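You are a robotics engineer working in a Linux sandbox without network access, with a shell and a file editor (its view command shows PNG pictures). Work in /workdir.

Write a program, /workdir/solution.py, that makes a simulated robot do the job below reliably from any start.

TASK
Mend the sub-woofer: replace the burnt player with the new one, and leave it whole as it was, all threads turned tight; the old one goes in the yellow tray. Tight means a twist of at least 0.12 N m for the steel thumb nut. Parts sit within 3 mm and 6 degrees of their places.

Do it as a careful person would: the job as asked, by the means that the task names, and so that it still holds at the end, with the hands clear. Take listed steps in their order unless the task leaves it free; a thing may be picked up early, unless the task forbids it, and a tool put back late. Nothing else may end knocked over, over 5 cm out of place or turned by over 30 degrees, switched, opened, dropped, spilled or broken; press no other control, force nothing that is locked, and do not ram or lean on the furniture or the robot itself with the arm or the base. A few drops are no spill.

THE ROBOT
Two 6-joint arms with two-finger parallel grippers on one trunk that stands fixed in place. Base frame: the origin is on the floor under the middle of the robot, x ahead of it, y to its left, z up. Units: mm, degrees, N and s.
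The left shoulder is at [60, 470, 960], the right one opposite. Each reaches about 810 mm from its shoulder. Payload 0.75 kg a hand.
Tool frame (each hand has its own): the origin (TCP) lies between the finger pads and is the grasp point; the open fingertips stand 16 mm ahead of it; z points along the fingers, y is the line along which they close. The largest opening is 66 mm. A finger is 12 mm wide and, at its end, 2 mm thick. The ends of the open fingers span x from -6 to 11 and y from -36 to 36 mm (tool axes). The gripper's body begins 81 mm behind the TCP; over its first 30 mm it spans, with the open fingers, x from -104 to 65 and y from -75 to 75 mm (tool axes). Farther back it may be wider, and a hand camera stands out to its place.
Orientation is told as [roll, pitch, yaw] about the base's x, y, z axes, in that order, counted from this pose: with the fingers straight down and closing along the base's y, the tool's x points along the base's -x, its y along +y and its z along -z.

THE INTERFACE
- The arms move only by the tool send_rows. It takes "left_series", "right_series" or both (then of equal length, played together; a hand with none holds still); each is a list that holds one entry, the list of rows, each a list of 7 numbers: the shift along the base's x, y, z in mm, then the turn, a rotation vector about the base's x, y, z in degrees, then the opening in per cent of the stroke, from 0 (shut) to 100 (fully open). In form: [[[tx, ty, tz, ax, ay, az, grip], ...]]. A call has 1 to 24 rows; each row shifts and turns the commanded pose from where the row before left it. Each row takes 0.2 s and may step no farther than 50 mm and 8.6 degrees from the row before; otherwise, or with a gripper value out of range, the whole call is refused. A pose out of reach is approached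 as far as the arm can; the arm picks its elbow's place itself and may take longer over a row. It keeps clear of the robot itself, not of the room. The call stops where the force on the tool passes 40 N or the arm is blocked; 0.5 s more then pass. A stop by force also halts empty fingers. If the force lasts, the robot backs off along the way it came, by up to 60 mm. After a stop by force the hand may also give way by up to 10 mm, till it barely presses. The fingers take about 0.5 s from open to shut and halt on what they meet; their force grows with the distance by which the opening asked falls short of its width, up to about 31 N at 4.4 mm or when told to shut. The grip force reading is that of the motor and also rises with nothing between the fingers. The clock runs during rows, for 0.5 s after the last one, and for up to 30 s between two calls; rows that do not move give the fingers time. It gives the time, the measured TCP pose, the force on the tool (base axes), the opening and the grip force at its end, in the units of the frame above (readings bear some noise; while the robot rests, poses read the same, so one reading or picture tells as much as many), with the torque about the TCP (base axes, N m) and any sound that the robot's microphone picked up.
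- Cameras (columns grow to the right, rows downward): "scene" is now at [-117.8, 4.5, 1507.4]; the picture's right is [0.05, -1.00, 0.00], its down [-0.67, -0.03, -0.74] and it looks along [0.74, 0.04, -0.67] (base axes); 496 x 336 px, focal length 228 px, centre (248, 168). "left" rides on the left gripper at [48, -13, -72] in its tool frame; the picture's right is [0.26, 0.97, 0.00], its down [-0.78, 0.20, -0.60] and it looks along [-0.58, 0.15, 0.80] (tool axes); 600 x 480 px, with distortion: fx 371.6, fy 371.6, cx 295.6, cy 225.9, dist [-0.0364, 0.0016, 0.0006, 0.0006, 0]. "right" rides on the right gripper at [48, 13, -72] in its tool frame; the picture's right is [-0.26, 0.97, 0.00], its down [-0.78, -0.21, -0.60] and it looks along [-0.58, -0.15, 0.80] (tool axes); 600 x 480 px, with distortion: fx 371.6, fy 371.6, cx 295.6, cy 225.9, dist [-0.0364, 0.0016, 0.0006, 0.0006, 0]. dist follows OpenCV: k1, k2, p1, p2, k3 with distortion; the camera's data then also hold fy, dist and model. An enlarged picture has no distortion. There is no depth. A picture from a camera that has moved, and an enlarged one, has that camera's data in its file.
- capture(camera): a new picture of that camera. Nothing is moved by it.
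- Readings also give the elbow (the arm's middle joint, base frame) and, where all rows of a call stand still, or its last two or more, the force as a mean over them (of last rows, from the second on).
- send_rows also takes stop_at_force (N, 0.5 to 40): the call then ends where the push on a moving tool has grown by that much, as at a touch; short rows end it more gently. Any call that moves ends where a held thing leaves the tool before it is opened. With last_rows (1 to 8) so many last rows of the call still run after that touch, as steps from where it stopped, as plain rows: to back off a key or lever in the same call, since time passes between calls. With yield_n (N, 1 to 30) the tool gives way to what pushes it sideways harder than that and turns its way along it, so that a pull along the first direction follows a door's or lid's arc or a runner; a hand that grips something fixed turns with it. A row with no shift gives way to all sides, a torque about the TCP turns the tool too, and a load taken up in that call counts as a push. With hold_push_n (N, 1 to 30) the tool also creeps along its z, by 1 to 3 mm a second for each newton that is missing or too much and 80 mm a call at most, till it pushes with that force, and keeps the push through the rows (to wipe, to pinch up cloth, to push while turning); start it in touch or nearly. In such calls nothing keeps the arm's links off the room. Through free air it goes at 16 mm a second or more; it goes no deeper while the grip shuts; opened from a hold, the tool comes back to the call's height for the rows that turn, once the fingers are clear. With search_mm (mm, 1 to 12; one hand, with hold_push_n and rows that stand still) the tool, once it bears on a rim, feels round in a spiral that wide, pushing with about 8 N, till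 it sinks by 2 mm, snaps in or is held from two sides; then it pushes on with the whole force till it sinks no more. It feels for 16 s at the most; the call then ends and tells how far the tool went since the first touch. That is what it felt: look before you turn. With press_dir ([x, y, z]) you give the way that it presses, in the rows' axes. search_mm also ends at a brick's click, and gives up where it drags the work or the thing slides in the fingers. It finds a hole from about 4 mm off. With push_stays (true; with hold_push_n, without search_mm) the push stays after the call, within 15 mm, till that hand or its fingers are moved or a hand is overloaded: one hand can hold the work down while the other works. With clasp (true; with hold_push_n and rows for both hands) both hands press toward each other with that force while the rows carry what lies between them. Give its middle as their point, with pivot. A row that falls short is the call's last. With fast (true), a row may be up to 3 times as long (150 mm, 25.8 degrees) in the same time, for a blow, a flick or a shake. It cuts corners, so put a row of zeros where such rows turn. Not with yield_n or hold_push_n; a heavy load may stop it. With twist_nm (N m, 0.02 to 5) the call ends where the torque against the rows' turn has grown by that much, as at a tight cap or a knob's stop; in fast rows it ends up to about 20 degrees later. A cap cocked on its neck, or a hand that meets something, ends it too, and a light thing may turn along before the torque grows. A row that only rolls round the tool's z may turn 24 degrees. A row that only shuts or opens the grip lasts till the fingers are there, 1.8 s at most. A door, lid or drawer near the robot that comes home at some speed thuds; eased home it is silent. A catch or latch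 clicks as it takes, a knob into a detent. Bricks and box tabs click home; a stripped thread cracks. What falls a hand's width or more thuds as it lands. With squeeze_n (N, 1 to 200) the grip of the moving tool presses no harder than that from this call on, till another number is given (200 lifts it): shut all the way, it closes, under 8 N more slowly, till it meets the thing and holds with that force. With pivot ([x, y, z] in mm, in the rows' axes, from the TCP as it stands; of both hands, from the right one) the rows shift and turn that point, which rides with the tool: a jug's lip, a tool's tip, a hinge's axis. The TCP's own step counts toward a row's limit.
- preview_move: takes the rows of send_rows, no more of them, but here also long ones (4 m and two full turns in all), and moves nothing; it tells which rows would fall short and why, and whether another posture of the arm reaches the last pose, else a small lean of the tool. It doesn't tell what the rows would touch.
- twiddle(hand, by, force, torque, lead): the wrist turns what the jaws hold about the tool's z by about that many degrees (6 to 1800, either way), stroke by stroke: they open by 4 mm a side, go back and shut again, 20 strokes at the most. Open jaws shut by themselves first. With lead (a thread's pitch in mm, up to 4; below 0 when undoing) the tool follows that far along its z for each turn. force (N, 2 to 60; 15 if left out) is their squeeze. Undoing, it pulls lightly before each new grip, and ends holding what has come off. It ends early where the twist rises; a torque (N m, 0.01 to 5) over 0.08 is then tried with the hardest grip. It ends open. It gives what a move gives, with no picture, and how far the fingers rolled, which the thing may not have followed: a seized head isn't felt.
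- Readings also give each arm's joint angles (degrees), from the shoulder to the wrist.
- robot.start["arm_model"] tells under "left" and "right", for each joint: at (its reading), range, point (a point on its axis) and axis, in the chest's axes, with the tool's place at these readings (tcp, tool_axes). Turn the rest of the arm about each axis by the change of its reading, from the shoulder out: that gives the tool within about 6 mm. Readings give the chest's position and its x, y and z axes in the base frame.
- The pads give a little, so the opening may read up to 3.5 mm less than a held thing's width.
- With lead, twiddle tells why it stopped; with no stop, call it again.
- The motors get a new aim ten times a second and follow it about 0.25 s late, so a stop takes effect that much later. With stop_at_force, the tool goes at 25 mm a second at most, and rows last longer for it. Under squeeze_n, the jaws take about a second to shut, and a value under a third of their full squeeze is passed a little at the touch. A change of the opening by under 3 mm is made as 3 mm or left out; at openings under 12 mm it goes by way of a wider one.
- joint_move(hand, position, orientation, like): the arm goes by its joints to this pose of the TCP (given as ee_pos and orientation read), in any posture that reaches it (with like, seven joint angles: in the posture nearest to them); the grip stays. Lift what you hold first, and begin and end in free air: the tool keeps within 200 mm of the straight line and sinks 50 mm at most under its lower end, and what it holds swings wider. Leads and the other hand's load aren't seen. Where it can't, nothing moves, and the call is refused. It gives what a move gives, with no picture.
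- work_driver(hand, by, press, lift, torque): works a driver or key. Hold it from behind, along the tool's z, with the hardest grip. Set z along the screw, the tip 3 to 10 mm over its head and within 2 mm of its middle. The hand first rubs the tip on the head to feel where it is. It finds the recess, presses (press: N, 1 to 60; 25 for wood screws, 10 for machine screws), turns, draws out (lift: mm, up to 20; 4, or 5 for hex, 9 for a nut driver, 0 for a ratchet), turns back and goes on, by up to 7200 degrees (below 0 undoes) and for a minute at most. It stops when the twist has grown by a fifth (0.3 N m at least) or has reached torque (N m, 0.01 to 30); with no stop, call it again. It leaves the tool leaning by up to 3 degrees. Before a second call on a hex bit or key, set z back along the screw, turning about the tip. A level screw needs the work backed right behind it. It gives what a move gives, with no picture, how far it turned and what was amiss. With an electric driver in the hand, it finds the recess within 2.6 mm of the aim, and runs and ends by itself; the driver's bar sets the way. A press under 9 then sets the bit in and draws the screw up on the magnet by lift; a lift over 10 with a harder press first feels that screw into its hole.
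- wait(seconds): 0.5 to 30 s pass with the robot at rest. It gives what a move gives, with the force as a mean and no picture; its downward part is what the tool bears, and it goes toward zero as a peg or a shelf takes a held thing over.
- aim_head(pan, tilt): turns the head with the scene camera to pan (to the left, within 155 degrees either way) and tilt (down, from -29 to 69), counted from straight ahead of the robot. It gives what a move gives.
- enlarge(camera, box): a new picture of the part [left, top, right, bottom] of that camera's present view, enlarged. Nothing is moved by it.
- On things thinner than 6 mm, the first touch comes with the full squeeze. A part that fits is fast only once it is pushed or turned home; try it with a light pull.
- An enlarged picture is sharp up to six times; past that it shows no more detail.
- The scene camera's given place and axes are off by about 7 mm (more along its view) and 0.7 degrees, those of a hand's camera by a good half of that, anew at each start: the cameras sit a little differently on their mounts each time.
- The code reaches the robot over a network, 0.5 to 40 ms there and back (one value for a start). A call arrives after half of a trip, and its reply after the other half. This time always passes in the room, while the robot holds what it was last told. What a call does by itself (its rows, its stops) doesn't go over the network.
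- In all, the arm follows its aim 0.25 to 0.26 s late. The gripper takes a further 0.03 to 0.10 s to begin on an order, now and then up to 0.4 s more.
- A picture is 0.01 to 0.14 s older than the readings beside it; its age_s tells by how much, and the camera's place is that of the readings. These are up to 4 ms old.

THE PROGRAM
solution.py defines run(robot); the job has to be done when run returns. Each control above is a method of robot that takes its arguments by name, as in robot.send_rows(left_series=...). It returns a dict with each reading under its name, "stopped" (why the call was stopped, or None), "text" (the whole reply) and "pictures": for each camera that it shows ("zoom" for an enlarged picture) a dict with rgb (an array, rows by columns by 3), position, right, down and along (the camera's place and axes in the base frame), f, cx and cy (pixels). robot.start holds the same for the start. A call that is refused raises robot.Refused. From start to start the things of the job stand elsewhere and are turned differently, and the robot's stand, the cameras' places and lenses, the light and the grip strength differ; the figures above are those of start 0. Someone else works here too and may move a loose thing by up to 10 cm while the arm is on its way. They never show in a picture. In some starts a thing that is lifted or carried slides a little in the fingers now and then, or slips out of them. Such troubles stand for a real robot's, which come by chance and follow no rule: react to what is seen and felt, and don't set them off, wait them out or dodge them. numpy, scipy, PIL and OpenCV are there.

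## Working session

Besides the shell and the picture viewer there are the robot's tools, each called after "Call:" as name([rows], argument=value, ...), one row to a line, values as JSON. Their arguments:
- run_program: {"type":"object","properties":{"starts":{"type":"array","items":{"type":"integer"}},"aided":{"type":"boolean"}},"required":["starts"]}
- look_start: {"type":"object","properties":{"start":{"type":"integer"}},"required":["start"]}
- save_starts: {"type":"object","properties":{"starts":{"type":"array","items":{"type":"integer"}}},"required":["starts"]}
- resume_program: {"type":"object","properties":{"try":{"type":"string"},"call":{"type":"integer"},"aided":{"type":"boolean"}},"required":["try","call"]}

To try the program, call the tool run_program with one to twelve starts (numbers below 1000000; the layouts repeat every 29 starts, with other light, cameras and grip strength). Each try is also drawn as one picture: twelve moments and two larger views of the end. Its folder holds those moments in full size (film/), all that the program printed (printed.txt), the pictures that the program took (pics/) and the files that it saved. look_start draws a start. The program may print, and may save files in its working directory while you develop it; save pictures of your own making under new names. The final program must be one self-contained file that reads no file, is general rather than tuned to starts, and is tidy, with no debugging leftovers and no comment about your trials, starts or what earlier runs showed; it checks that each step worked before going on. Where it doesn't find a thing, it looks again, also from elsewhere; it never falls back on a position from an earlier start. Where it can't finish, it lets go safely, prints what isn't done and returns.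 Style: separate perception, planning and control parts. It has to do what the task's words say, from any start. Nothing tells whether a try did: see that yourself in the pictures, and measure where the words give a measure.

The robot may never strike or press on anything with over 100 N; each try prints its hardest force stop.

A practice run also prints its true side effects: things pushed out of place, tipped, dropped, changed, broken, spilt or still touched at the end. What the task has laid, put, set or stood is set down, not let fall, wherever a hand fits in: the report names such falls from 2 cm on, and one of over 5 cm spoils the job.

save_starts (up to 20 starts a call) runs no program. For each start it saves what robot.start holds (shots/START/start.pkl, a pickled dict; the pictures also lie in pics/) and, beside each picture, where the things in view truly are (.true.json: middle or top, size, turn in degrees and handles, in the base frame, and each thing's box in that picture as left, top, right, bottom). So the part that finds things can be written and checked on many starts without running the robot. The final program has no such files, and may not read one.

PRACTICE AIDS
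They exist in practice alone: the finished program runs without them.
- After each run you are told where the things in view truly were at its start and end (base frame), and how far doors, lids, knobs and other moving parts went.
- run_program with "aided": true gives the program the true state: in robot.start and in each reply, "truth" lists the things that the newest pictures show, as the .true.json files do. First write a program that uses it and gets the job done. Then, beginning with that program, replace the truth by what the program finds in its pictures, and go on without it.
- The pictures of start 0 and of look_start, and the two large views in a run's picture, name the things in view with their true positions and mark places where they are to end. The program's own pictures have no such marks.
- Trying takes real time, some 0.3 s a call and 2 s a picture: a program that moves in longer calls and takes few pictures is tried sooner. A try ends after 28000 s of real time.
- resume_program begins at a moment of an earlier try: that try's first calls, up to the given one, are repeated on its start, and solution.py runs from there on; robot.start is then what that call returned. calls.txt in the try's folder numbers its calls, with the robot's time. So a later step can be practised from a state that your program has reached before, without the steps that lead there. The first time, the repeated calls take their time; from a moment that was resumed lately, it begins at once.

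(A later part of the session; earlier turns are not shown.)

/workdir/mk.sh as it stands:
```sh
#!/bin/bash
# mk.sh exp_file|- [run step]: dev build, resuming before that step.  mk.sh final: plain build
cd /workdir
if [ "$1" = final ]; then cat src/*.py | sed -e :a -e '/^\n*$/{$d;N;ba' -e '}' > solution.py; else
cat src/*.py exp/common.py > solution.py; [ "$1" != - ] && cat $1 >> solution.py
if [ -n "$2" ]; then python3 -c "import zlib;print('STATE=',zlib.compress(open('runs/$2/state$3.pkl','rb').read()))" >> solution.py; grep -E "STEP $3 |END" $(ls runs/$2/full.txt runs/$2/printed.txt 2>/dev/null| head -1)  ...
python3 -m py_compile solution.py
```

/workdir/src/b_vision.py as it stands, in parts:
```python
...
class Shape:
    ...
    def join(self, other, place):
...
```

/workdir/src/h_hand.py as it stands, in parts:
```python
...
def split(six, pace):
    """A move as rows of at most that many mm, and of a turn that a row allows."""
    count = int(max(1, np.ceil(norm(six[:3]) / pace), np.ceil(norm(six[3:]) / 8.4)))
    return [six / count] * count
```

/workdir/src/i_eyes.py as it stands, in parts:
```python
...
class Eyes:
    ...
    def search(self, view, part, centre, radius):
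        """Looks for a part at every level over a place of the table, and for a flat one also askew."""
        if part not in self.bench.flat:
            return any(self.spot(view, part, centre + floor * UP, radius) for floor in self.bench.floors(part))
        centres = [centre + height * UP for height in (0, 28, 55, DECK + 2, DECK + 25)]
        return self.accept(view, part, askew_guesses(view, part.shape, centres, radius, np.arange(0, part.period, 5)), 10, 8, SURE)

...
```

Call:
run_program(starts=[2011,2015], aided=true)

```text
start 2011: the program crashed; ended at 1628 s after 1046 calls; force stops 0; side effects: sub cabinet was pushed out of place; picture: runs/061_start2011/film.png
truly, at the start (base frame, mm): new player middle [605.0, -58.0, 756.0], turned -8.0 degrees; sub-woofer face panel middle [445.0, 50.0, 870.0], turned -90.0 degrees; black control knob middle [369.0, 88.0, 890.0], turned -90.0 degrees; black control knob middle [405.0, 88.0, 890.0], turned -90.0 degrees; black control knob middle [441.0, 88.0, 890.0], turned -90.0 degrees; burnt player middle [415.0, 12.0, 866.0], turned -90.0 degrees; yellow tray top [382.0, -148.0, 744.0], turned 13.0 degrees; small sub-woofer middle [445.0, 50.0, 817.0], turned -90.0 degrees; yellow tray middle [382.0, -148.0, 751.0], turned 13.0 degrees; rear right speaker middle [525.0, 425.0, 792.0], turned -90.0 degrees
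truly, at the end (base frame, mm): new player middle [364.0, 54.0, 866.0], turned -87.0 degrees; clamp frame middle [364.0, 54.0, 861.0], turned -87.0 degrees; steel thumb nut middle [417.0, 57.0, 870.0], turned 164.0 degrees; sub-woofer face panel middle [342.0, 318.0, 760.0], turned 2.0 degrees; black control knob middle [462.0, 288.0, 747.0], turned -130.0 degrees; black control knob middle [509.0, 287.0, 747.0], turned -68.0 degrees; burnt player middle [383.0, -149.0, 760.0], turned -78.0 degrees; yellow tray top [382.0, -148.0, 744.0], turned 13.0 degrees; small sub-woofer middle [392.0, 94.0, 817.0], turned -87.0 degrees; yellow tray middle [382.0, -148.0, 751.0], turned 13.0 degrees; sub-woofer leaflet middle [755.0, 212.0, 873.0], turned -93.0 degrees; rear right speaker middle [525.0, 425.0, 792.0], turned -90.0 degrees
Tightened thumb nut 2 to 0.13 N m.
Tightened thumb nut 1 to 0.18 N m.
Tightened thumb nut 2 to 0.22 N m.
1046 sx END
Traceback (most recent call last):
  File "solution.py", line 2479, in run
    _run(robot); raise RuntimeError('dev build: stopped on purpose')
                 ^^^^^^^^^^^^^^^^^^^^^^^^^^^^^^^^^^^^^^^^^^^^^^^^^^^
RuntimeError: dev build: stopped on purpose

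start 2015: the program crashed; ended at 808 s after 387 calls; force stops 0; side effects: sub cabinet was pushed out of place; picture: runs/061_start2015/film.png
truly, at the start (base frame, mm): new player middle [524.0, -43.0, 756.0], turned -144.0 degrees; sub-woofer face panel middle [545.0, 150.0, 870.0], turned -90.0 degrees; black control knob middle [469.0, 188.0, 890.0], turned -90.0 degrees; black control knob middle [505.0, 188.0, 890.0], turned -90.0 degrees; black control knob middle [541.0, 188.0, 890.0], turned -90.0 degrees; burnt player middle [515.0, 112.0, 866.0], turned -90.0 degrees; yellow tray top [382.0, -22.0, 744.0], turned 85.0 degrees; yellow tray middle [382.0, -22.0, 751.0], turned 85.0 degrees; small sub-woofer middle [545.0, 150.0, 817.0], turned -90.0 degrees
truly, at the end (base frame, mm): new player middle [524.0, -43.0, 756.0], turned -144.0 degrees; clamp frame middle [440.0, 142.0, 861.0], turned -87.0 degrees; steel thumb nut middle [386.0, 140.0, 871.0], turned -87.0 degrees; steel thumb nut middle [492.0, 145.0, 871.0], turned -87.0 degrees; sub-woofer face panel middle [401.0, 391.0, 758.0], turned 101.0 degrees; burnt player middle [439.0, 143.0, 866.0], turned -87.0 degrees; yellow tray top [382.0, -22.0, 744.0], turned 85.0 degrees; small sub-woofer middle [467.0, 182.0, 817.0], turned -87.0 degrees
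255 s5   ** MISHAP the face panel is not where it was expected ['come_down', 'follow', 'send']
Trying again: the face panel is not where it was expected.
320 s5   ** MISHAP the face panel was not found ['attempt', 'find_again', 'seek']
Trying again: the face panel was not found.
324 s5   ** MISHAP the face panel is not where it was expected ['lay', 'bring', 'locate']
Trying again: the face panel is not where it was expected.
387 s5   ** MISHAP the face panel was not found ['attempt', 'find_again', 'seek']
<run_path>.Mishap: the face panel was not found

Traceback (most recent call last):
  File "solution.py", line 2479, in run
    _run(robot); raise RuntimeError('dev build: stopped on purpose')
                 ^^^^^^^^^^^^^^^^^^^^^^^^^^^^^^^^^^^^^^^^^^^^^^^^^^^
RuntimeError: dev build: stopped on purpose
```

```bash
cd /workdir && ./mk.sh final; grep -h "MISHAP.*not where" runs/04[4-9]_*/full.txt runs/05[1-5]_*/full.txt runs/061_*/full.txt | sed 's/.*MISHAP the //; s/ is not where it was expected//; s/ [123] / /' | sort | uniq -c | sort -rn | head -30; awk '$1>=244 && $1<=257' runs/061_start2015/rows.txt | cut -c1-200; ls runs/061_start2015/pics | grep png | sed -n '60,75p' | tr '\n' ' '; grep -n "def panel_shape" -A22 src/c_shapes.py
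```

```text
     12 face panel ['lay', 'bring', 'locate']
     10 face panel ['come_down', 'follow', 'send']
      8 face panel ['offer', 'travel', 'send']
      7 yellow tray ['attempt', 'discard', 'locate']
      6 clamp frame ['offer', 'travel', 'send']
      5 clamp frame ['come_down', 'follow', 'send']
      4 face panel ['pick', 'grasp', 'confirm']
      3 new player ['mate', 'bring', 'locate']
      3 knob ['pick', 'grasp', 'confirm']
      3 face panel ['bring', 'grasp', 'confirm']
      2 new player ['pick', 'grasp', 'confirm']
      2 knob ['bring', 'grasp', 'confirm']
      1 sub-woofer ['grasp', 'confirm', 'sight']
      1 new player ['come_down', 'follow', 'send']
      1 new player ['bring', 'grasp', 'confirm']
      1 knob ['bring', 'pick', 'grasp']
      1 face panel ['rise', 'follow', 'send']
      1 face panel ['lay', 'set_down', 'confirm']
      1 clamp frame ['sink', 'inch', 'send']
      1 clamp frame ['rise', 'follow', 'send']
244 339.3 l 2 [ 0.8 -0.4  3.  -0.2 -0.3 -0. ] tip [ 65.6  -9.3 151.7] F [-14.9  10.1  -5.8] Tz -0.03 w 57.3 lag [ 3.3 -1.7 10.9 -0.8 -1.3 -0. ]
245 340.3 l 2 [ 0.3 -0.1  3.  -0.2 -0.3 -0. ] tip [ 65.8  -9.3 151.8] F [-2.8  2.  -1.9] Tz -0.09 w 57.3 lag [ 3.4 -1.8 13.8 -1.  -1.6 -0. ]
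246 341.2 l 2 [ 0.9 -0.5  3.  -0.2 -0.3 -0. ] tip [ 65.7  -9.3 151.9] F [-8.   5.2 -4.7] Tz -0.05 w 57.3 lag [ 4.4 -2.3 16.7 -1.2 -1.9 -0. ]
247 342.1 l 2 [ 1.  -0.5  3.  -0.2 -0.3 -0. ] tip [ 66.3 -10.1 153.1] F [ 5.1 -3.8  0.9] Tz -0.11 w 57.3 lag [ 4.8 -2.1 18.5 -1.3 -2.   0.1]
248 343.0 l 2 [ 0.2  0.1  3.  -0.1 -0.2 -0. ] tip [ 66.2 -10.1 153.2] F [-3.   3.1 -5.8] Tz -0.06 w 57.3 lag [ 5.1 -2.  21.4 -1.5 -2.3  0.1]
249 343.9 l 2 [ 0.6 -0.1  3.  -0.2 -0.3 -0. ] tip [ 66.1 -10.  153.6] F [-7.2  5.  -7.3] Tz -0.04 w 57.3 lag [ 5.8 -2.2 24.  -1.7 -2.6  0.1]
250 344.9 l 2 [ 0.6 -0.1  3.  -0.2 -0.3 -0. ] tip [ 66.1  -9.9 154. ] F [-6.9  3.8 -7.8] Tz -0.05 w 57.3 lag [ 6.4 -2.3 26.6 -2.  -2.9  0.1]
251 345.8 l 2 [ 0.6 -0.1  3.  -0.2 -0.3 -0. ] tip [ 66.2  -9.8 154.4] F [-4.5  2.5 -8.4] Tz -0.07 w 57.3 lag [ 6.9 -2.5 29.2 -2.2 -3.2  0.2]
252 346.7 l 2 [ 0.5 -0.2  3.  -0.2 -0.3 -0. ] tip [ 66.3  -9.8 154.9] F [-5.   3.8 -9.3] Tz -0.04 w 57.3 lag [ 7.4 -2.6 31.7 -2.4 -3.4  0.2]
253 347.6 l 2 [ 0.5 -0.2  3.  -0.2 -0.3 -0. ] tip [ 69.1 -12.3 162.5] F [10.2 -7.2 -2.9] Tz -0.08 w 57.3 lag [ 5.2 -0.8 26.9 -1.7 -2.6  0.4]
254 348.9 l 4 [-3.8  2.3 15.   1.   1.7  0. ] tip [ 67.8 -11.2 186. ] F [-3.2  3.3 -5.4] Tz -0.04 w 57.3 lag [ 2.5  0.7 18.4 -1.  -1.5  0.5]
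255 351.5 l 24 [ -33.   190.6 -152.8    3.     4.3    1.7] tip [ 53.5 156.8 217. ] F [-3.7  0.5 -2.3] Tz -0.07 w 0.0 lag [ 0.   0.   0.  -0.5 -1.4  0.3] stopped in row 8 (left hand): the held thing le
256 352.5 l 2 [ 1.5 -0.4  5.9  0.3  0.5 -0.3] tip [ 53.9 157.4 223.8] F [-9.7  3.2 -3.5] Tz -0.01 w 0.0 lag [ 1.1 -1.  -0.9 -0.4 -1.  -0. ]
257 353.4 l 1 [0. 0. 0. 0. 0. 0.] tip [ 53.9 157.3 223.9] F [-8.3  2.6 -2.5] Tz -0.03 w 10.0 lag [ 1.1 -0.9 -1.  -0.4 -1.1  0.4]
312_zoom.png 313_scene.png 314_zoom.png 315_scene.png 316_zoom.png 317_scene.png 318_zoom.png 319_scene.png 320_zoom.png 321_scene.png 322_zoom.png 323_scene.png 324_zoom.png 326_left.png 329_left.png 333_left.png 55:def panel_shape():
56-    shape = Shape(2.5)
57-    shape.rect(-105, 105, -75, 75, 32)
58-    shape.block(-105, 105, -75, 75, -1, 32)
59-    for y in (12, 5, -2, -9):
60-        shape.rect(-90, 0, y - 2.5, y, 32, -1)
61-    shape.rect(-67.5, 7.5, -50.5, -25.5, 32, -1)
62-    for x, y in SHAFTS:
63-        shape.circle(x, y, 32, 5, -1)
64-    shape.circle(*PORT, 40, 29)
65-    shape.circle(*PORT, 40, 24.9)
66-    shape.circle(*PORT, 30.1, 21.5, -1)
67-    shape.post(*PORT, 32, 40, 29)
68-    shape.bore(*PORT, 30, 40, 24.9)
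69-    shape.paint(GREY, grid((-97, 20, 97), (-65, 20, 65)), 32)
70-    return shape
71-
72-
73-def knob_shape():
74-    shape = Shape(1.2)
75-    shape.circle(0, 0, 15, 8)
76-    shape.circle(0, 0, 13.7, 8.9)
77-    shape.circle(0, 0, 0, 8.9, -1)
```

```bash
cd /workdir && cat tools/show2.py | head -30; sed -n '/STEP 5/,$p' runs/061_start2015/full.txt | head -20 | cut -c1-150
```

```text
exec(open('/workdir/tools/v.py').read())
# show2.py run:call ... : pictures with fits from several runs
C={}; S=[]
for a in sys.argv[1:]:
    r,n=a.split(':'); C.setdefault(r,None); C[r]=C[r] or loadn(r); S.append([l for l in C[r] if l['n']<=int(n)][-1])
mont([shown(l) for l in S],min(len(S),3 if len(S)!=4 else 2),sc=.7 if len(S)>2 else 1,labels=[a[4:] for a in sys.argv[1:]])
 186  260 STEP 5 lift off the face panel
 193  274   load m0.65 n288 [ 0.  -0.1  0.4 -0.3 -0.2  0.6] w 57.3
 204  285   pull (6, 34) False Fmin -16.3 w 57.3
 215  302   sink left 1.5 xy [-1.  -0.1] F [-2.2 -5.9  4.8]
 229  317   ! None heard: pop
 230  318   pull (6, 36, 6) True Fmin -18.5 w 57.3
 253  348   pull (np.float64(6.16727198961803), 16, np.float64(9.16727198961803)) True Fmin -9.3 w 57.3
 255  352   ! stopped in row 8 (left hand): the held thing left the tool; the commanded pose is now the measured one stopped in row 8 (left hand): the
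 255  352   ** MISHAP the face panel is not where it was expected ['come_down', 'follow', 'send']
 261  359   see face panel 0.19 False
 263  369   see face panel 0.25 False
 265  382   see face panel 0.23 False
 268  393   see face panel 0.23 False
 270  393   see face panel 0.25 False
 272  393   see face panel 0.23 False
 274  393   see face panel 0.19 False
 276  393   see face panel 0.21 False
 278  393   see face panel 0.27 False
 280  393   see face panel 0.21 False
 282  393   see face panel 0.21 False
```

```bash
cd /workdir && python3 - <<'E'
import glob,re,numpy as np,collections
D=collections.defaultdict(list); N=collections.Counter(); drops=[]
for f in sorted(glob.glob('runs/04[4-9]_*/full.txt')+glob.glob('runs/05[1-5]_*/full.txt')+glob.glob('runs/061_*/full.txt')):
    for l in open(f):
        m=re.search(r'load m(\S+) n\d+ \[(.*?)\] w (\S+)',l)
        if m:
            v=np.array(m[2].split(),float); w=float(m[3]); k='knob' if w<18.3 else 'nut' if w<20.2 else 'player' if w<25 else 'frame' if w<45 else 'panel'
            N[k]+=1
            if abs(v[2])>1.8 or abs(v[4])>4: D[k].append('%.1f/%.0f'%(v[2],v[4]))
        if 'is not where' in l and "'send']" in l:
            n=l.split()[0]; r=[x for x in open(f.replace('full','rows')) if x.startswith(n+' ')]
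            if r and 'panel' in l:
                m=re.search(r'(\d+) \[.*tip \[(.*?)\].*row (\d+)',r[0])
                drops.append((f.split('/')[1],n,m and (m[1],m[3],[round(float(x)) for x in m[2].split()])))
for k in N: print(k,N[k],' '.join(D[k]))
for d in drops: print(*d)
E
```

```text
player 461 -2.0/0 2.3/-1 2.1/-2 -2.7/1 -2.7/0 -2.6/0 -1.0/6 2.4/-0 2.0/-1 -2.4/1 2.2/-0 6.7/2 3.5/2 4.5/1 4.4/2 4.6/2 2.7/-0 -2.2/5 4.2/1 2.0/-1
knob 1032 7.2/-1
panel 351 0.9/-4 1.0/-4 3.5/-4 3.7/0 5.4/-1 2.4/-0 3.5/-3 3.7/4 1.2/-5 0.8/-5 1.0/-5 1.2/-5 1.9/1 0.9/-5 1.2/4 2.6/2 4.7/-1 1.9/-3 1.3/4 4.9/-0
nut 678 3.5/-0
frame 364 2.2/-2 2.3/-0 -0.8/9 2.1/1 -2.6/1 -0.4/-5 2.2/0 -3.1/0 3.0/1 2.0/8 -0.4/10 5.5/1
044_start16 1010 ('28', '4', [-37, 285, 116])
044_start7 1055 ('26', '5', [55, 188, 137])
047_start11 283 ('26', '16', [57, 175, 137])
047_start11 309 ('28', '6', [70, 173, 151])
047_start11 1027 ('4', '4', [54, 174, 54])
047_start16 277 ('37', '14', [8, 176, 212])
048_start0 195 None
048_start13 293 None
048_start14 249 None
048_start17 233 None
048_start24 241 None
048_start24 1033 None
048_start5 244 None
048_start6 245 None
051_start59 1161 ('8', '3', [62, 1, 182])
054_start108 245 ('32', '19', [37, 276, 198])
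054_start92 270 ('33', '11', [19, 151, 217])
054_start97 1023 ('34', '16', [5, 175, 220])
061_start2015 255 ('24', '8', [54, 157, 217])
```

```bash
cd /workdir; cmp solution.py old/final_060.py && echo "solution == final_060"; diff -rq src old/src_060; wc -l src/*; ls; cat /tmp/ends.py; python3 /tmp/ends.py 060
```

```text
solution == final_060
   108 src/a_geometry.py
   419 src/b_vision.py
   135 src/c_shapes.py
   139 src/d_world.py
   141 src/e_model.py
    50 src/f_ground.py
   342 src/g_plan.py
   292 src/h_hand.py
   268 src/i_eyes.py
   264 src/j_skills.py
   190 src/k_job.py
  2348 total
__pycache__
dev.py
exp
mk.sh
old
pics
runs
shots
solution.py
src
start0
tools
view
vis0.py
import sys,glob
from PIL import Image,ImageDraw
fs=sorted(glob.glob('/workdir/runs/%s_*/film.png'%sys.argv[1])); W=Image.new('RGB',(4*400,3*400))
for i,f in enumerate(fs):
    im=Image.open(f).convert('RGB').crop((960+95,400+40,960+195,400+140)).resize((400,400),Image.BICUBIC)
    ImageDraw.Draw(im).text((5,5),f.split('/')[-2],fill='red'); W.paste(im,(400*(i%4),400*(i//4)))
W.save('/workdir/view/ends.jpg',quality=88)
```

View /workdir/view/ends.jpg

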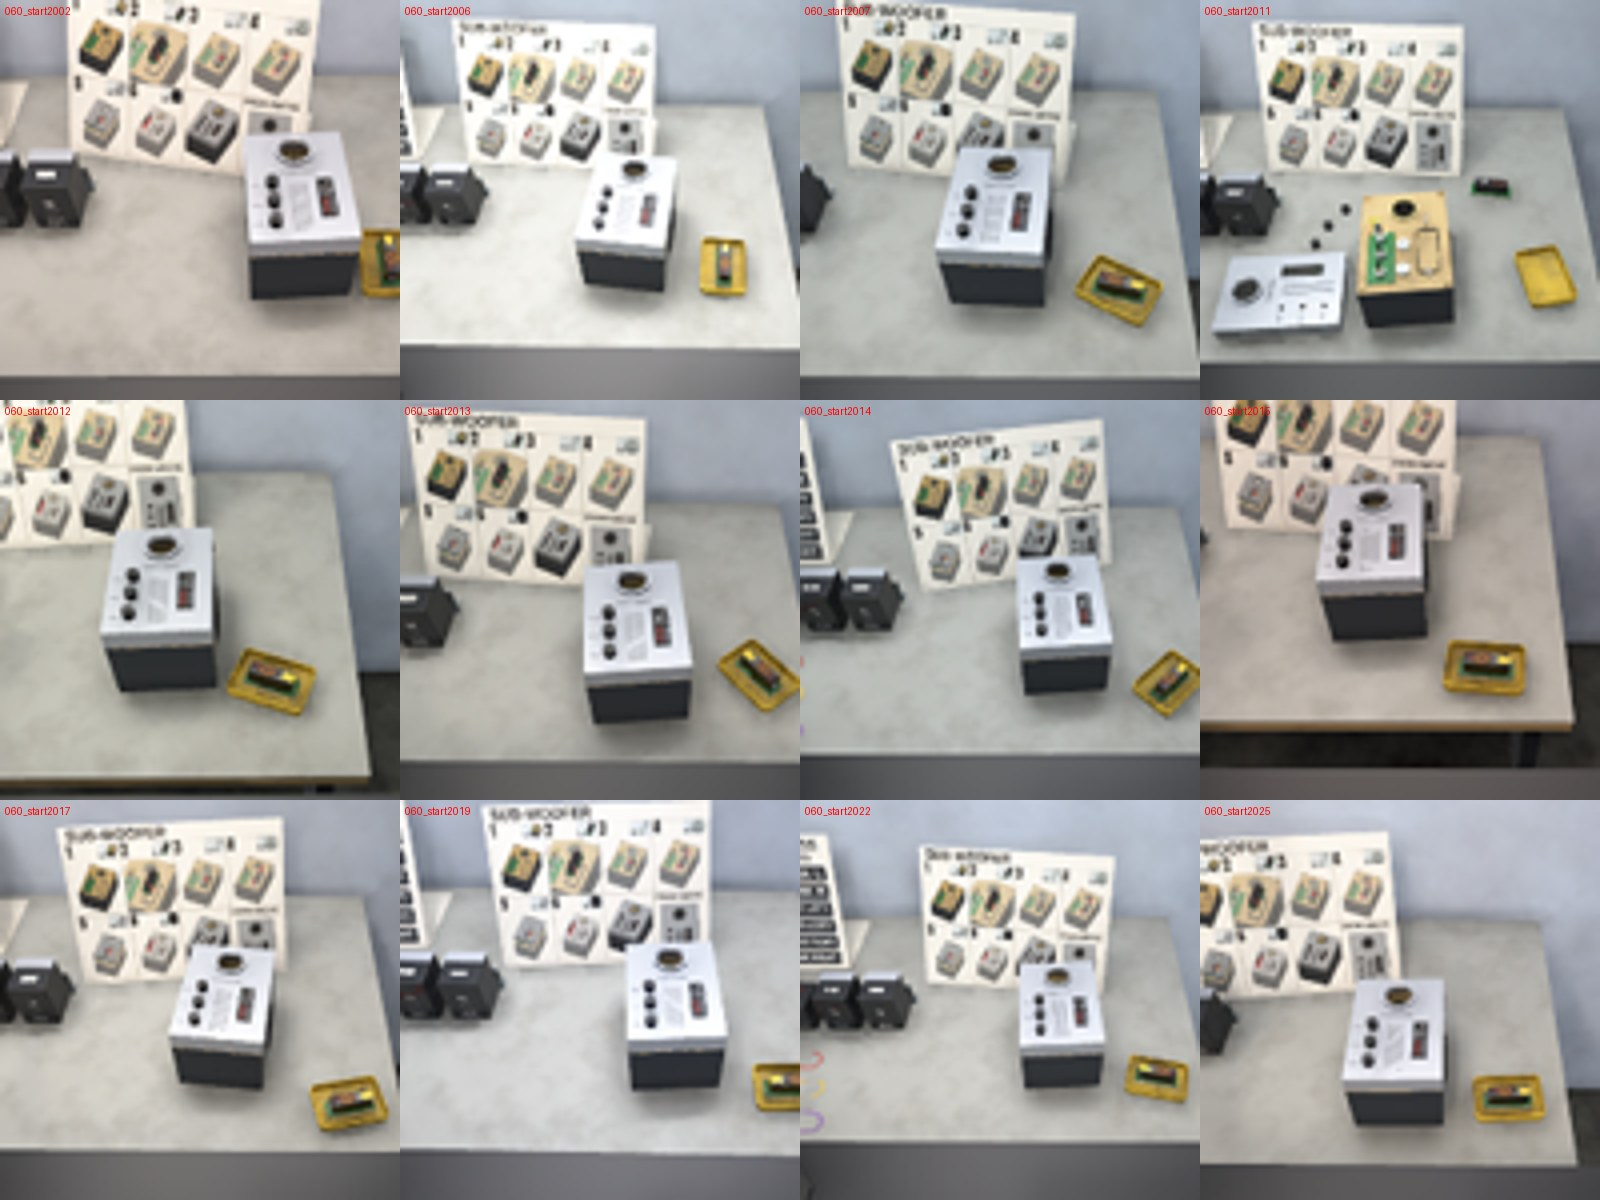

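```bash
cd /workdir; cat src/h_hand.py src/j_skills.py
```

```text
# ======================================================================================
# Control: one hand
# ======================================================================================

STILL = np.zeros(6)


class Hand:
    """The joints are soft and sticky. The tool stops at a repeatable place only if it comes down
    to it the same way each time, and it follows small shifts much better than small turns."""
    STROKE = 66.
    STIFFNESS = np.array([43, 265, 227, 78, 37, 10.])  # of the joints, in N m for a radian
    SAG, DRAG = 5., 12.  # the loads, in N, by which the tool hangs under its aim at rest, and going up
    ROLL_FRICTION = .04  # N m

    def __init__(self, robot, side, calibration):
        self.robot, self.side, self.calibration = robot, side, calibration
        self.arm = calibration.arms[side]
        self.note(robot.start)
        self.told_mount = inv(self.arm.tool) @ View(robot.start["pictures"][side]).read
        calibration.mounts[side] = self.told_mount
        self.grip, self.load, self.sounds = 100., None, ""
        self.aim = moved(self.read, self.SAG * self.give())  # the pose that the rows have commanded
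        self.free_lag = STILL  # how the aim differed from the tool when that last came down in free air
        self.slanted = 0.  # the strain that the aim is set aside for

    # ---- readings

    def note(self, reply):
        angles = reply[self.side + "_orientation"]
        self.read = pose(Rotation.from_euler("xyz", angles, degrees=True).as_matrix() @ FINGERS_DOWN,
                         reply[self.side + "_ee_pos"])
        self.joints = np.array(reply[self.side + "_joint angles"], float)[Kinematics.MOVING]
        self.opening = float(reply[self.side + "_grip_width"])
        self.force = np.array(reply.get(self.side + "_mean force", reply[self.side + "_force"]), float)
        self.twist = -self.read[:3, 2] @ reply[self.side + "_torque"] - self.ROLL_FRICTION  # against a clockwise turn

    @property
    def pose(self):
        return self.calibration.tool(self.side, self.read, self.joints)

    @property
    def strain(self):
        """How far the aim pulls upward on the tool, in mm."""
        return self.aim[2, 3] - self.read[2, 3] - self.free_lag[2]

    def give(self):
        """How the aim has to leave the tool for each newton of a plumb pull."""
        J = self.arm.jacobian(self.joints)
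        return J @ np.degrees(np.degrees(J[2]) / 1000 / self.STIFFNESS)

    def miss(self, goal):
        """The way from the fingertips, or from the foot of their load, to where they are at the goal."""
        point = self.load.local[:3, 3] if self.load else TIP * UP
        return apply(goal, point) - apply(self.pose, point)

    def reading_for(self, goal):
        """What the tool will read when it truly is at the goal."""
        joints = self.joints.copy()
        for waypoint in route(self.arm, self.read, goal, 0)[3::4]:
            joints = self.arm.solve(waypoint, joints)
        read = goal
        for _ in range(3):
            joints = self.arm.solve(within_reach(self.arm, read), joints)
            read = read @ inv(self.calibration.tool(self.side, read, joints)) @ goal
        return within_reach(self.arm, read)

    # ---- moves through free air

    def send(self, steps, grips=None):
        grips = [self.grip] * len(steps) if grips is None else grips
        rows = [[float(value) for value in step] + [float(grip)] for step, grip in zip(steps, grips)]
        self.grip = grips[-1]
        for first in range(0, len(rows), 24):
            try:
                reply = self.robot.send_rows(**{self.side + "_series": [rows[first:first + 24]]})
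            except self.robot.Refused as refusal:
                raise Mishap(f"a move was refused: {refusal}") from refusal
            self.note(reply)
            self.sounds += " ".join(line for line in reply["text"].splitlines() if line.startswith("heard"))
            short = re.search(r"row (\d+).*short by", reply["text"])
            for step in steps[first:first + (int(short[1]) - 1 if short else 24)]:
                self.aim = moved(self.aim, step)
            if reply["stopped"]:
                self.aim, self.free_lag, self.slanted = pose(self.aim[:3, :3], self.read[:3, 3]), STILL, 0.
                if norm(gap(self.aim, self.read)) > 3:
                    self.aim = self.read
            if self.load and self.opening < self.load.width - 8:
                part, self.load = self.load, None
                part.place(part.pose)
                raise Lost(part)
            if reply["stopped"] or short:
                raise Mishap(reply["stopped"] or "a move fell short")

    def follow(self, aims, pause=1):
        aims = [self.aim] + aims
        self.send([step for here, there in zip(aims, aims[1:]) for step in split(gap(there, here), 48)] + [STILL] * pause)

    def run_up(self, aim):
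        """The pose over an aim from which every joint takes up its play on the way down."""
        outward = self.arm.outward(aim[:3, 3])
        return within_reach(self.arm, shift(*(25 * UP - 2 * outward + 3 * np.cross(UP, outward))) @ aim, 2)

    def come_down(self, way, aim):
        self.follow(way + [moved(aim, gap(way[-1], aim) * share) for share in (1, .6, .25, 0)], 2)
        self.free_lag, self.slanted = gap(self.aim, self.read), 0.

    def travel(self, goal, via=()):
        """Goes to a pose by way of others, at a height at which hand and load pass over everything."""
        hanging = TIP
        if self.load:
            hanging = max(TIP, self.pose[2, 3] - apply(self.load.pose, np.concatenate(self.load.shape.corners))[:, 2].min())
        height = self.calibration.box()[2, 3] + CRUISE + hanging + self.read[2, 3] - self.pose[2, 3] + 10
        change = gap(goal, self.pose)
        if norm(change[:2]) < 8 and norm(change[3:]) < 8:
            height = 0
        aim = self.reading_for(goal)
        stops = [self.aim, *[shift(z=height - T[2, 3]) @ T for T in map(self.reading_for, via)], self.run_up(aim)]
        self.come_down([T for here, there in zip(stops, stops[1:]) for T in route(self.arm, here, there, height)], aim)

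    def settle(self, goal, across=.5, along=1.5):
        """Comes down to a nearby goal again and again, with a better aim each time, till it is there.
        The landings scatter, so it gets less choosy as it goes on."""
        wanted = self.reading_for(goal)
        for attempt in range(11):
            miss, twist, leeway = self.miss(goal), gap(wanted, self.read)[3:], .12 * attempt
            askew = attempt < 3 and (norm(twist[:2]) > 1.2 or abs(twist[2]) > .7)
            if attempt and self.force[2] > 7:
                if miss[2] < -3.5:
                    raise Mishap(f"something is in the way of the {self.side} hand")
                goal = shift(z=-miss[2]) @ goal
                miss[2] = (self.force[2] - 5) / 3
            if attempt and not askew and norm(miss[:2]) < across + leeway and abs(miss[2]) < along + leeway:
                return
            aim = moved(self.aim, gap(wanted, self.read)) if askew else shift(*miss * max(1 - attempt / 6, .4)) @ self.aim
            aim = within_reach(self.arm, aim, 3)
            top = self.run_up(aim)
            self.come_down([moved(self.aim, gap(top, self.aim) / 2), top], aim)
        for _ in range(8):
            if abs(self.miss(goal)[2]) > along + 1:
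                self.inch(np.clip(self.miss(goal)[2], -3, 4), goal)

    def glide(self, goal):
        """Goes straight to a nearby place without turning."""
        start = apply(self.pose, TIP * UP)
        for point in np.linspace(start, start + self.miss(goal), int(norm(self.miss(goal)) / 25) + 2)[1:]:
            self.send(split(np.r_[point - apply(self.pose, TIP * UP), 0, 0, 0], 10) + [STILL])

    def rise(self, height):
        strain = self.DRAG * self.give()[2]
        start = moved(self.aim, self.slant(strain) + np.r_[0, 0, max(strain - self.strain, 0), 0, 0, 0])
        self.follow([within_reach(self.arm, shift(z=z) @ start, 3) for z in np.linspace(0, height, int(height / 8) + 2)])

    def withdraw(self):
        """Lets go of what it isn't carrying, and rises clear of the work."""
        if not self.load and not self.grip:
            self.ease()
            self.set_grip(self.opening + 10)
        depth = self.calibration.box()[2, 3] + CRUISE + TIP - self.pose[2, 3]
        if depth > 0:
            self.rise(min(depth, 45))
        self.restate_aim()

    def restate_aim(self):
        """Rows only tell changes, and a stop leaves the commanded pose in doubt; this makes it known."""
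        angles = Rotation.from_matrix(self.aim[:3, :3] @ FINGERS_DOWN).as_euler("xyz", degrees=True)
        with suppress(self.robot.Refused):
            self.note(self.robot.joint_move(hand=self.side, position=self.aim[:3, 3].tolist(), orientation=angles.tolist(),
                                            like=np.insert(self.joints, 2, 0).tolist()))

    def retire(self):
        """Goes out of the way of the other arm and of the scene camera."""
        side = np.sign(self.arm.shoulder[1])
        goal = pose(FINGERS_DOWN, self.arm.shoulder + (190, -40 * side, 130))
        if norm(gap(goal, self.pose)[:3]) > 40:
            self.travel(goal)

    # ---- moves in touch

        self.send([STILL], [float(np.clip(100 * opening / self.STROKE, 0, 100))])

    def slant(self, strain):
        """The step aside that makes a plumb force of a strain."""
        give, change, self.slanted = self.give(), strain - self.slanted, strain
        return change * give / give[2] * (1, 1, 0, 1, 1, 1)

    def ease(self, lift=SAG):
        """Takes back what the hand presses or pulls with. With no lift, it just stays in touch."""
        self.slanted = lift * self.give()[2]
        self.send(split(self.free_lag + lift * self.give() - gap(self.aim, self.read), 8) + [STILL])

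    def inch(self, height, toward=None):
        """A short step up or down, steered toward the plumb line through a pose unless that strains the elbow."""
        aside = np.zeros(2) if toward is None else np.clip(.6 * self.miss(toward)[:2], -1, 1)
        outward = self.arm.outward(self.read[:3, 3])[:2]
        push = self.force[:2] @ outward
        if abs(push) > 14:
            aside += outward * (push / 40 - aside @ outward)
        strain = self.strain + height / 2 if abs(self.strain) > 3 or height > 0 else 0
        self.send([np.r_[aside, height, 0, 0, 0] + self.slant(strain), STILL])

    def sink(self, goal, steer_above=0.):
        """Goes down over the goal till it bears lightly, or is 8 mm under it; gives the height left."""
        drag, self.sounds = np.clip(self.force[2], 2, 6), ""
        for _ in range(30):
            height = -self.miss(goal)[2]
            if self.force[2] > drag + 4 or self.strain < -8 or height < -8:
                break
            self.inch(-4 if height > 6 else -2.5, goal if height > steer_above and self.strain > -3 else None)
        return -self.miss(goal)[2]

    def press(self, force):
        """Presses down with up to that force; tells whether something has snapped home."""
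        while self.force[2] < force and norm(self.force) < 35 and self.strain > -60 and "snap" not in self.sounds:
            self.inch(-3 if self.force[2] < 24 else -1.5)
        return "snap" in self.sounds

    def pull(self, height, force, yielding=2.5):
        """Draws straight up with up to that force; tells whether the thing has come free by that height.
        It eases off where more than the thing's own weight has come along by `yielding` mm."""
        start, self.sounds = self.pose, ""
        self.ease()
        while self.force[2] > -force and self.strain < 75:
            self.inch(3, start)
            risen = -self.miss(start)[2]
            if self.force[2] < -11 and "pop" not in self.sounds:
                if risen > yielding:
                    break
            elif risen >= height:
                return True
        self.ease()
        return "pop" in self.sounds

    def bear_down(self, force):
        """Presses on what the fingertips touch with about that force, or as hard as the arm gets to."""
        with suppress(Mishap):
            for _ in range(10):
                if self.force[2] < force - 2:
                    self.send(split(-min(force - self.force[2], 7) * self.give(), 8) + [STILL] * 2)

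    def lift_off(self, goal):
        """Leaves what it bears on till it is as high as the goal; a stretched arm trails far behind its aim."""
        self.ease()
        for _ in range(12):
            if self.miss(goal)[2] > 0:
                self.inch(5, goal)

    def drag(self, goal):
        """Takes what it grips along over the table. Across the arm, the aim has to run far ahead for that."""
        way = unit(self.miss(goal) * (1, 1, 0))
        for _ in range(60):
            miss, across = self.miss(goal) * (1, 1, 0), np.cross(UP, self.arm.outward(self.read[:3, 3]))
            if miss @ way < 3:
                return
            if norm(self.force[:2]) > 28 or norm(gap(self.aim, self.read)[:2]) > 70:
                break
            step = .4 * (miss - way * (miss @ way)) + way * min(miss @ way, 6)
            step += across * (step @ across) + UP * np.clip((self.SAG + 1) * self.give()[2] - self.strain, -5, 5)
            self.send(split(np.r_[step, gap(goal, self.pose)[3:] * (.3, .3, .6)], 5))
        raise Mishap("what the hand drags is stuck")

    def stroke(self, angle, end, count=1, shares=(.5, .5, 0)):
        """Opens, rolls back by the angle, grips and turns by these shares of it toward the pose `end`.
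        Angles run anticlockwise from above. Along the closing line the aim follows the force, not the eye."""
        miss, askew, closing = self.miss(end), gap(end, self.pose)[3:], self.pose[:3, 1]
        outward, push = self.arm.outward(self.read[:3, 3]), self.force * (1, 1, 0) * min(1, 8 / norm(self.force + 1e-6))
        push -= outward * (push @ outward) * (1 - np.sqrt(np.clip(self.arm.slack(self.read) / 150, 0, 1)))
        miss = .5 * (miss - closing * (miss @ closing)) + .07 * push
        fix = np.r_[np.clip(miss, -4, 4), np.clip(.5 * askew, -3, 3) * (norm(askew) > 1.5)]
        roll = np.r_[0, 0, 0, -moved(self.aim, fix)[:3, 2] * angle]
        steps = [share * roll for share in (0, 0, -.5, -.5, 0, *shares)] * count
        steps[1] = fix
        self.send(steps, ([100 * 28 / self.STROKE] * 4 + [0.] * (1 + len(shares))) * count)

    def wind(self, angle, notable):
        """Rolls clockwise by a small angle; gives the twist that the gripped thing then takes.
        A notable twist is the mean of several readings."""
        self.send([np.r_[0, 0, 0, self.aim[:3, 2] * angle]])
        twists = [self.twist]
        while len(twists) < 6 and np.mean(twists) > notable - .03 / len(twists):
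            self.send([STILL])
            twists.append(self.twist)
        return np.mean(twists)


def split(six, pace):
    """A move as rows of at most that many mm, and of a turn that a row allows."""
    count = int(max(1, np.ceil(norm(six[:3]) / pace), np.ceil(norm(six[3:]) / 8.4)))
    return [six / count] * count


# ======================================================================================
# Control: handling the parts
# ======================================================================================

STROKE_TURN = 44.  # what the fingers can turn a nut by without touching the player
TIGHT = .12  # N m


class Skills:
    def __init__(self, bench, hands, eyes, planner):
        self.bench, self.hands, self.eyes, self.planner = bench, hands, eyes, planner

    def call_hand(self, side):
        for hand in self.hands.values():
            if hand.side != side:
                hand.retire()
        return self.hands[side]

    # ---- picking and placing

    def grasp(self, hand, part, hold):
        """Shuts the fingers on a part, with the tool at `hold` in the part's frame."""
        over = max(part.height - part.hold[2], 8)
        hand.grip = 100 * part.gape / Hand.STROKE
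        hand.travel(shift(z=over + 18) @ part.pose @ hold)
        self.eyes.confirm(hand, part)
        goal, across = part.pose @ self.planner.deepened(hand.arm, part, hold), 1.3 if part.period else .8
        if part.gape < part.width + 10:
            hand.settle(shift(z=over + 4) @ goal, across, 3)
            across = 2.2
        hand.settle(goal, across, 1.2)
        hand.set_grip(0)
        if not -2 < hand.opening - part.width < 4:
            hand.set_grip(part.gape)
            raise Lost(part)

    def size_up(self, hand, part, hold):
        """Measures how a part that is still standing sits in the shut fingers."""
        slid = apply(inv(hand.pose) @ part.pose, part.hold) - apply(inv(hold), part.hold)
        part.gripped = self.eyes.check_load(hand, part, shift(slid[0], 0, slid[2]) @ inv(hold), standing=True)

    def lift(self, hand, part, height):
        """Draws the grasped part straight up by a height, and takes it along."""
        if height > 0 and not hand.pull(height, 16, height + 3):
            raise Mishap(f"the {part.name} does not come off")
        if hand.opening < part.width - 4:
            raise Lost(part)
        part.place(hand.pose @ part.gripped, hand)
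        hand.load = part
        hand.rise(15)

    def pick(self, hand, part, hold):
        stance = part.leg.stance
        self.planner.shunned.append(part.pose @ stance @ hold)
        self.grasp(hand, part, stance @ hold)
        part.local = part.local @ stance
        self.size_up(hand, part, hold)
        self.lift(hand, part, part.depth + 1 if part.seated else 5)
        self.planner.shunned.pop()

    def unplug(self, hand, part, hold):
        """Pulls a push fit off. If the cabinet starts to come along, the other hand holds it down."""
        self.grasp(hand, part, hold)
        self.size_up(hand, part, hold)
        start = hand.pose
        if not hand.pull(6, 34):
            with self.held_down(hand, part):
                if not hand.pull(6, 36, 6):
                    raise Mishap(f"the {part.name} does not come off")
                hand.ease()
        self.lift(hand, part, part.depth + 1 + hand.miss(start)[2])

    @contextmanager
    def held_down(self, puller, part):
        helper = next(hand for hand in self.hands.values() if hand is not puller)
        spot = self.planner.steadying(helper.arm, part, puller.pose)
        near, far = shift(z=10) @ spot, shift(z=10) @ spot @ shift(z=-110)
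        helper.grip = 0.
        helper.travel(far)
        try:
            helper.glide(near)
            helper.free_lag = gap(helper.aim, helper.read)
            if abs(helper.sink(spot)) > 5:
                raise Mishap("the sub-woofer's top was not felt")
            helper.bear_down(28)
            yield
        finally:
            helper.lift_off(near)
            helper.glide(far)
            helper.restate_aim()
            helper.grip = 100.
            helper.retire()

    def offer(self, hand, base, target, depth=0., aside=(0, 0)):
        """Lowers the load onto a target that rides on `base`; gives how high over it the load stopped."""
        part = hand.load
        relative = inv(base.pose) @ target if base else None
        hand.travel(shift(z=depth + 22) @ target @ inv(part.local),
                    [T @ inv(part.local) for T in self.planner.turning_places(part, target)])
        part.local = self.eyes.check_load(hand, part, part.gripped)
        if base:
            if part is not self.bench.panel and base is not self.bench.tray:
                self.eyes.confirm(hand, base)
            target = base.pose @ relative
        goal = target @ inv(part.local) @ shift(*aside)
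        hand.settle(shift(z=depth + 5) @ goal, .4 if depth and base is self.bench.woofer else 1.5, 2)
        return hand.sink(goal, steer_above=depth - 2)

    def mate(self, part, places, depth, play):
        """Lowers a part onto its mates till it is within `play` of one of its places; gives the hand."""
        woofer = self.bench.woofer
        hand, target = self.bring(part, lambda: woofer.pose @ np.array(places), loosen=self.unplug)
        place = inv(woofer.pose) @ target
        for aside in ((0, 0), (0, 0), (1.5, 0), (-1.5, 0), (0, 1.2), (0, -1.2))[:4 if part.period else 6]:
            if self.offer(hand, woofer, woofer.pose @ place, depth, aside) < play:
                return hand
            hand.rise(depth + 5)
        self.put_aside(part)
        raise Mishap(f"the {part.name} does not go into its place")

    def push_home(self, hand, part, spot):
        """Presses on a spot of a part with the shut fingertips; tells whether it is home."""
        tools = part.pose @ grasps(part)[0]
        goal = pose(tools[np.abs(hand.arm.roll(tools)).argmin(), :3, :3], apply(part.pose, spot)) @ shift(-2, 0, -TIP)
        hand.grip = 0.
        hand.travel(shift(z=20) @ goal)
        hand.settle(shift(z=6) @ goal, 1.5, 2)
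        hand.sink(goal)
        home = hand.press(33) or hand.miss(goal)[2] > -1
        hand.rise(25)
        return home

    def let_go(self, hand, part):
        hand.set_grip(part.gape)
        hand.rise(max(part.height - part.hold[2], 8) + 20)

    def release(self, hand, carrier):
        part = hand.load
        hand.ease(0)
        part.place(level(part.pose), carrier)
        hand.load = None
        self.let_go(hand, part)
        if tilt(hand.pose) < 165:
            self.eyes.look_at(hand, apply(part.pose, part.height * UP), 160)

    def bring(self, part, goals, prices=0., loosen=None):
        """Gets a part into a hand that can put it at one of the goals(); gives the hand and that goal."""
        for _ in range(4):
            leg = self.planner.leg(part, goals(), prices)
            hand = self.call_hand(leg.side)
            if part.carrier is None:
                self.eyes.locate(hand, part)
                leg = self.planner.leg(part, goals(), prices)
                hand = self.call_hand(leg.side)
            if not part.held:
                part.leg = leg
                (loosen if part.seated and loosen else self.pick)(hand, part, leg.grasp)
                leg = self.planner.leg(part, goals(), prices)
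            if leg.last:
                return hand, leg.target
            self.set_down(hand, None, leg.target)
        raise Mishap(f"the {part.name} could not be passed on")

    def set_down(self, hand, base, target):
        part = hand.load
        if abs(self.offer(hand, base, target, base.height if base is self.bench.tray else 0)) > 7.5:
            raise Mishap(f"the place for the {part.name} is not free")
        self.release(hand, base if base is self.bench.woofer else None)
        self.eyes.confirm(hand, part)

    def put_aside(self, part):
        """Sets a held part down on the nearest free place of the table."""
        spots = self.planner.free_spots(part, range(0, 360, 20), 15, 20)
        hand, spot = self.bring(part, lambda: spots, [norm(gap(spot, part.pose)[:2]) / 10 for spot in spots])
        self.set_down(hand, None, spot)

    # ---- the sub-woofer as a whole

    def slide(self, goal):
        """Slides the closed sub-woofer over the table by the ring of its port."""
        woofer = self.bench.woofer
        side, hold = self.planner.slide(goal)
        hand = self.call_hand(side)
        self.grasp(hand, woofer, hold)
        hold = inv(woofer.pose) @ hand.pose
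        try:
            hand.ease()
            hand.drag(goal @ hold)
            hand.ease()
        finally:
            self.eyes.calibration.move_box(hand.pose @ inv(hold))
        hand.set_grip(woofer.gape)
        hand.rise(35)
        self.eyes.inspect(hand)

    # ---- threads

    @staticmethod
    def on_stud(nut, angle, hold):
        """The tool's pose on a nut that is turned by an angle. The fingertips stay low as the nut rises."""
        return shift(z=-1 - .6 * nut.proud) @ nut.pose @ spin(angle) @ hold

    def spin_nut(self, hand, nut, hold, turns):
        """Turns a nut on its stud, below zero downward; stops early where it gets tight."""
        angle = np.sign(turns) * STROKE_TURN
        for count in range(round(180 * turns / angle)):
            hand.stroke(angle, self.on_stud(nut, angle / 2, hold), 2)
            self.bench.seat(nut, np.clip(nut.proud + THREAD_PITCH * angle / 180, 0, THREAD_LENGTH))
            if hand.opening < nut.width - 4:
                self.grasp(hand, nut, spin(angle / 2) @ hold)
                hand.ease()
            if count % 3 == 2:
                self.eyes.sight(hand)
            if angle < 0 and hand.twist > TIGHT and hand.wind(0, TIGHT) > TIGHT:
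                return self.bench.seat(nut)

    def unscrew(self, hand, nut, hold):
        """Turns a nut till it comes off its stud, and lifts it."""
        self.grasp(hand, nut, spin(STROKE_TURN / 2) @ hold)
        hand.ease()
        self.spin_nut(hand, nut, hold, max((THREAD_LENGTH - nut.proud) / THREAD_PITCH, .25))
        for _ in range(10):
            start = hand.pose
            if hand.pull(3, 9):
                nut.local = shift(z=-hand.miss(start)[2]) @ nut.local @ spin(STROKE_TURN / 2)
                self.size_up(hand, nut, hold)
                return self.lift(hand, nut, nut.depth + 1)
            self.spin_nut(hand, nut, hold, .5)
        raise Mishap(f"the {nut.name} does not come off")

    def start_nut(self, nut):
        """Sets a nut on its stud and turns it till the thread holds; gives the hand and its grasp."""
        places = [shift(z=THREAD_LENGTH) @ nut.seat @ spin(angle - STROKE_TURN / 2) for angle in (0, 180)]
        hand = self.mate(nut, places, nut.depth - THREAD_LENGTH, 2.5)
        hand.load = None
        self.bench.seat(nut, THREAD_LENGTH)
        hold = min(grasps(nut)[0], key=lambda hold: norm(gap(nut.pose @ hold, hand.pose)))
        for _ in range(3):
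            hand.ease()
            self.spin_nut(hand, nut, hold, -2)
            start = hand.pose
            if not hand.pull(3, 8):
                return hand, hold
            hand.sink(start)
            self.bench.seat(nut, THREAD_LENGTH)
        raise Mishap(f"the {nut.name} does not catch its thread")

    def tighten(self, hand, nut, hold):
        """Turns a nut down in small steps till it has taken more than the twist asked for in several strokes,
        and gives the last twist. These strokes are shorter, as a tight nut draws the fingers toward the player."""
        firm, step, steps = 0, STROKE_TURN / 5, 5
        for count in range(40):
            hand.stroke(-steps * step, self.on_stud(nut, STROKE_TURN / 2 - steps * step, hold), shares=())
            twist, steps = 0., 4
            for _ in range(steps):
                twist = max(twist, hand.wind(step, 1.1 * TIGHT))
                if firm > 1 and twist > (1.7 if firm == 2 else 1.1) * TIGHT:
                    return twist
            firm += twist > 1.1 * TIGHT
            if count % 4 == 3:
                self.eyes.sight(hand)
        raise Mishap(f"the {nut.name} does not get tight")
```

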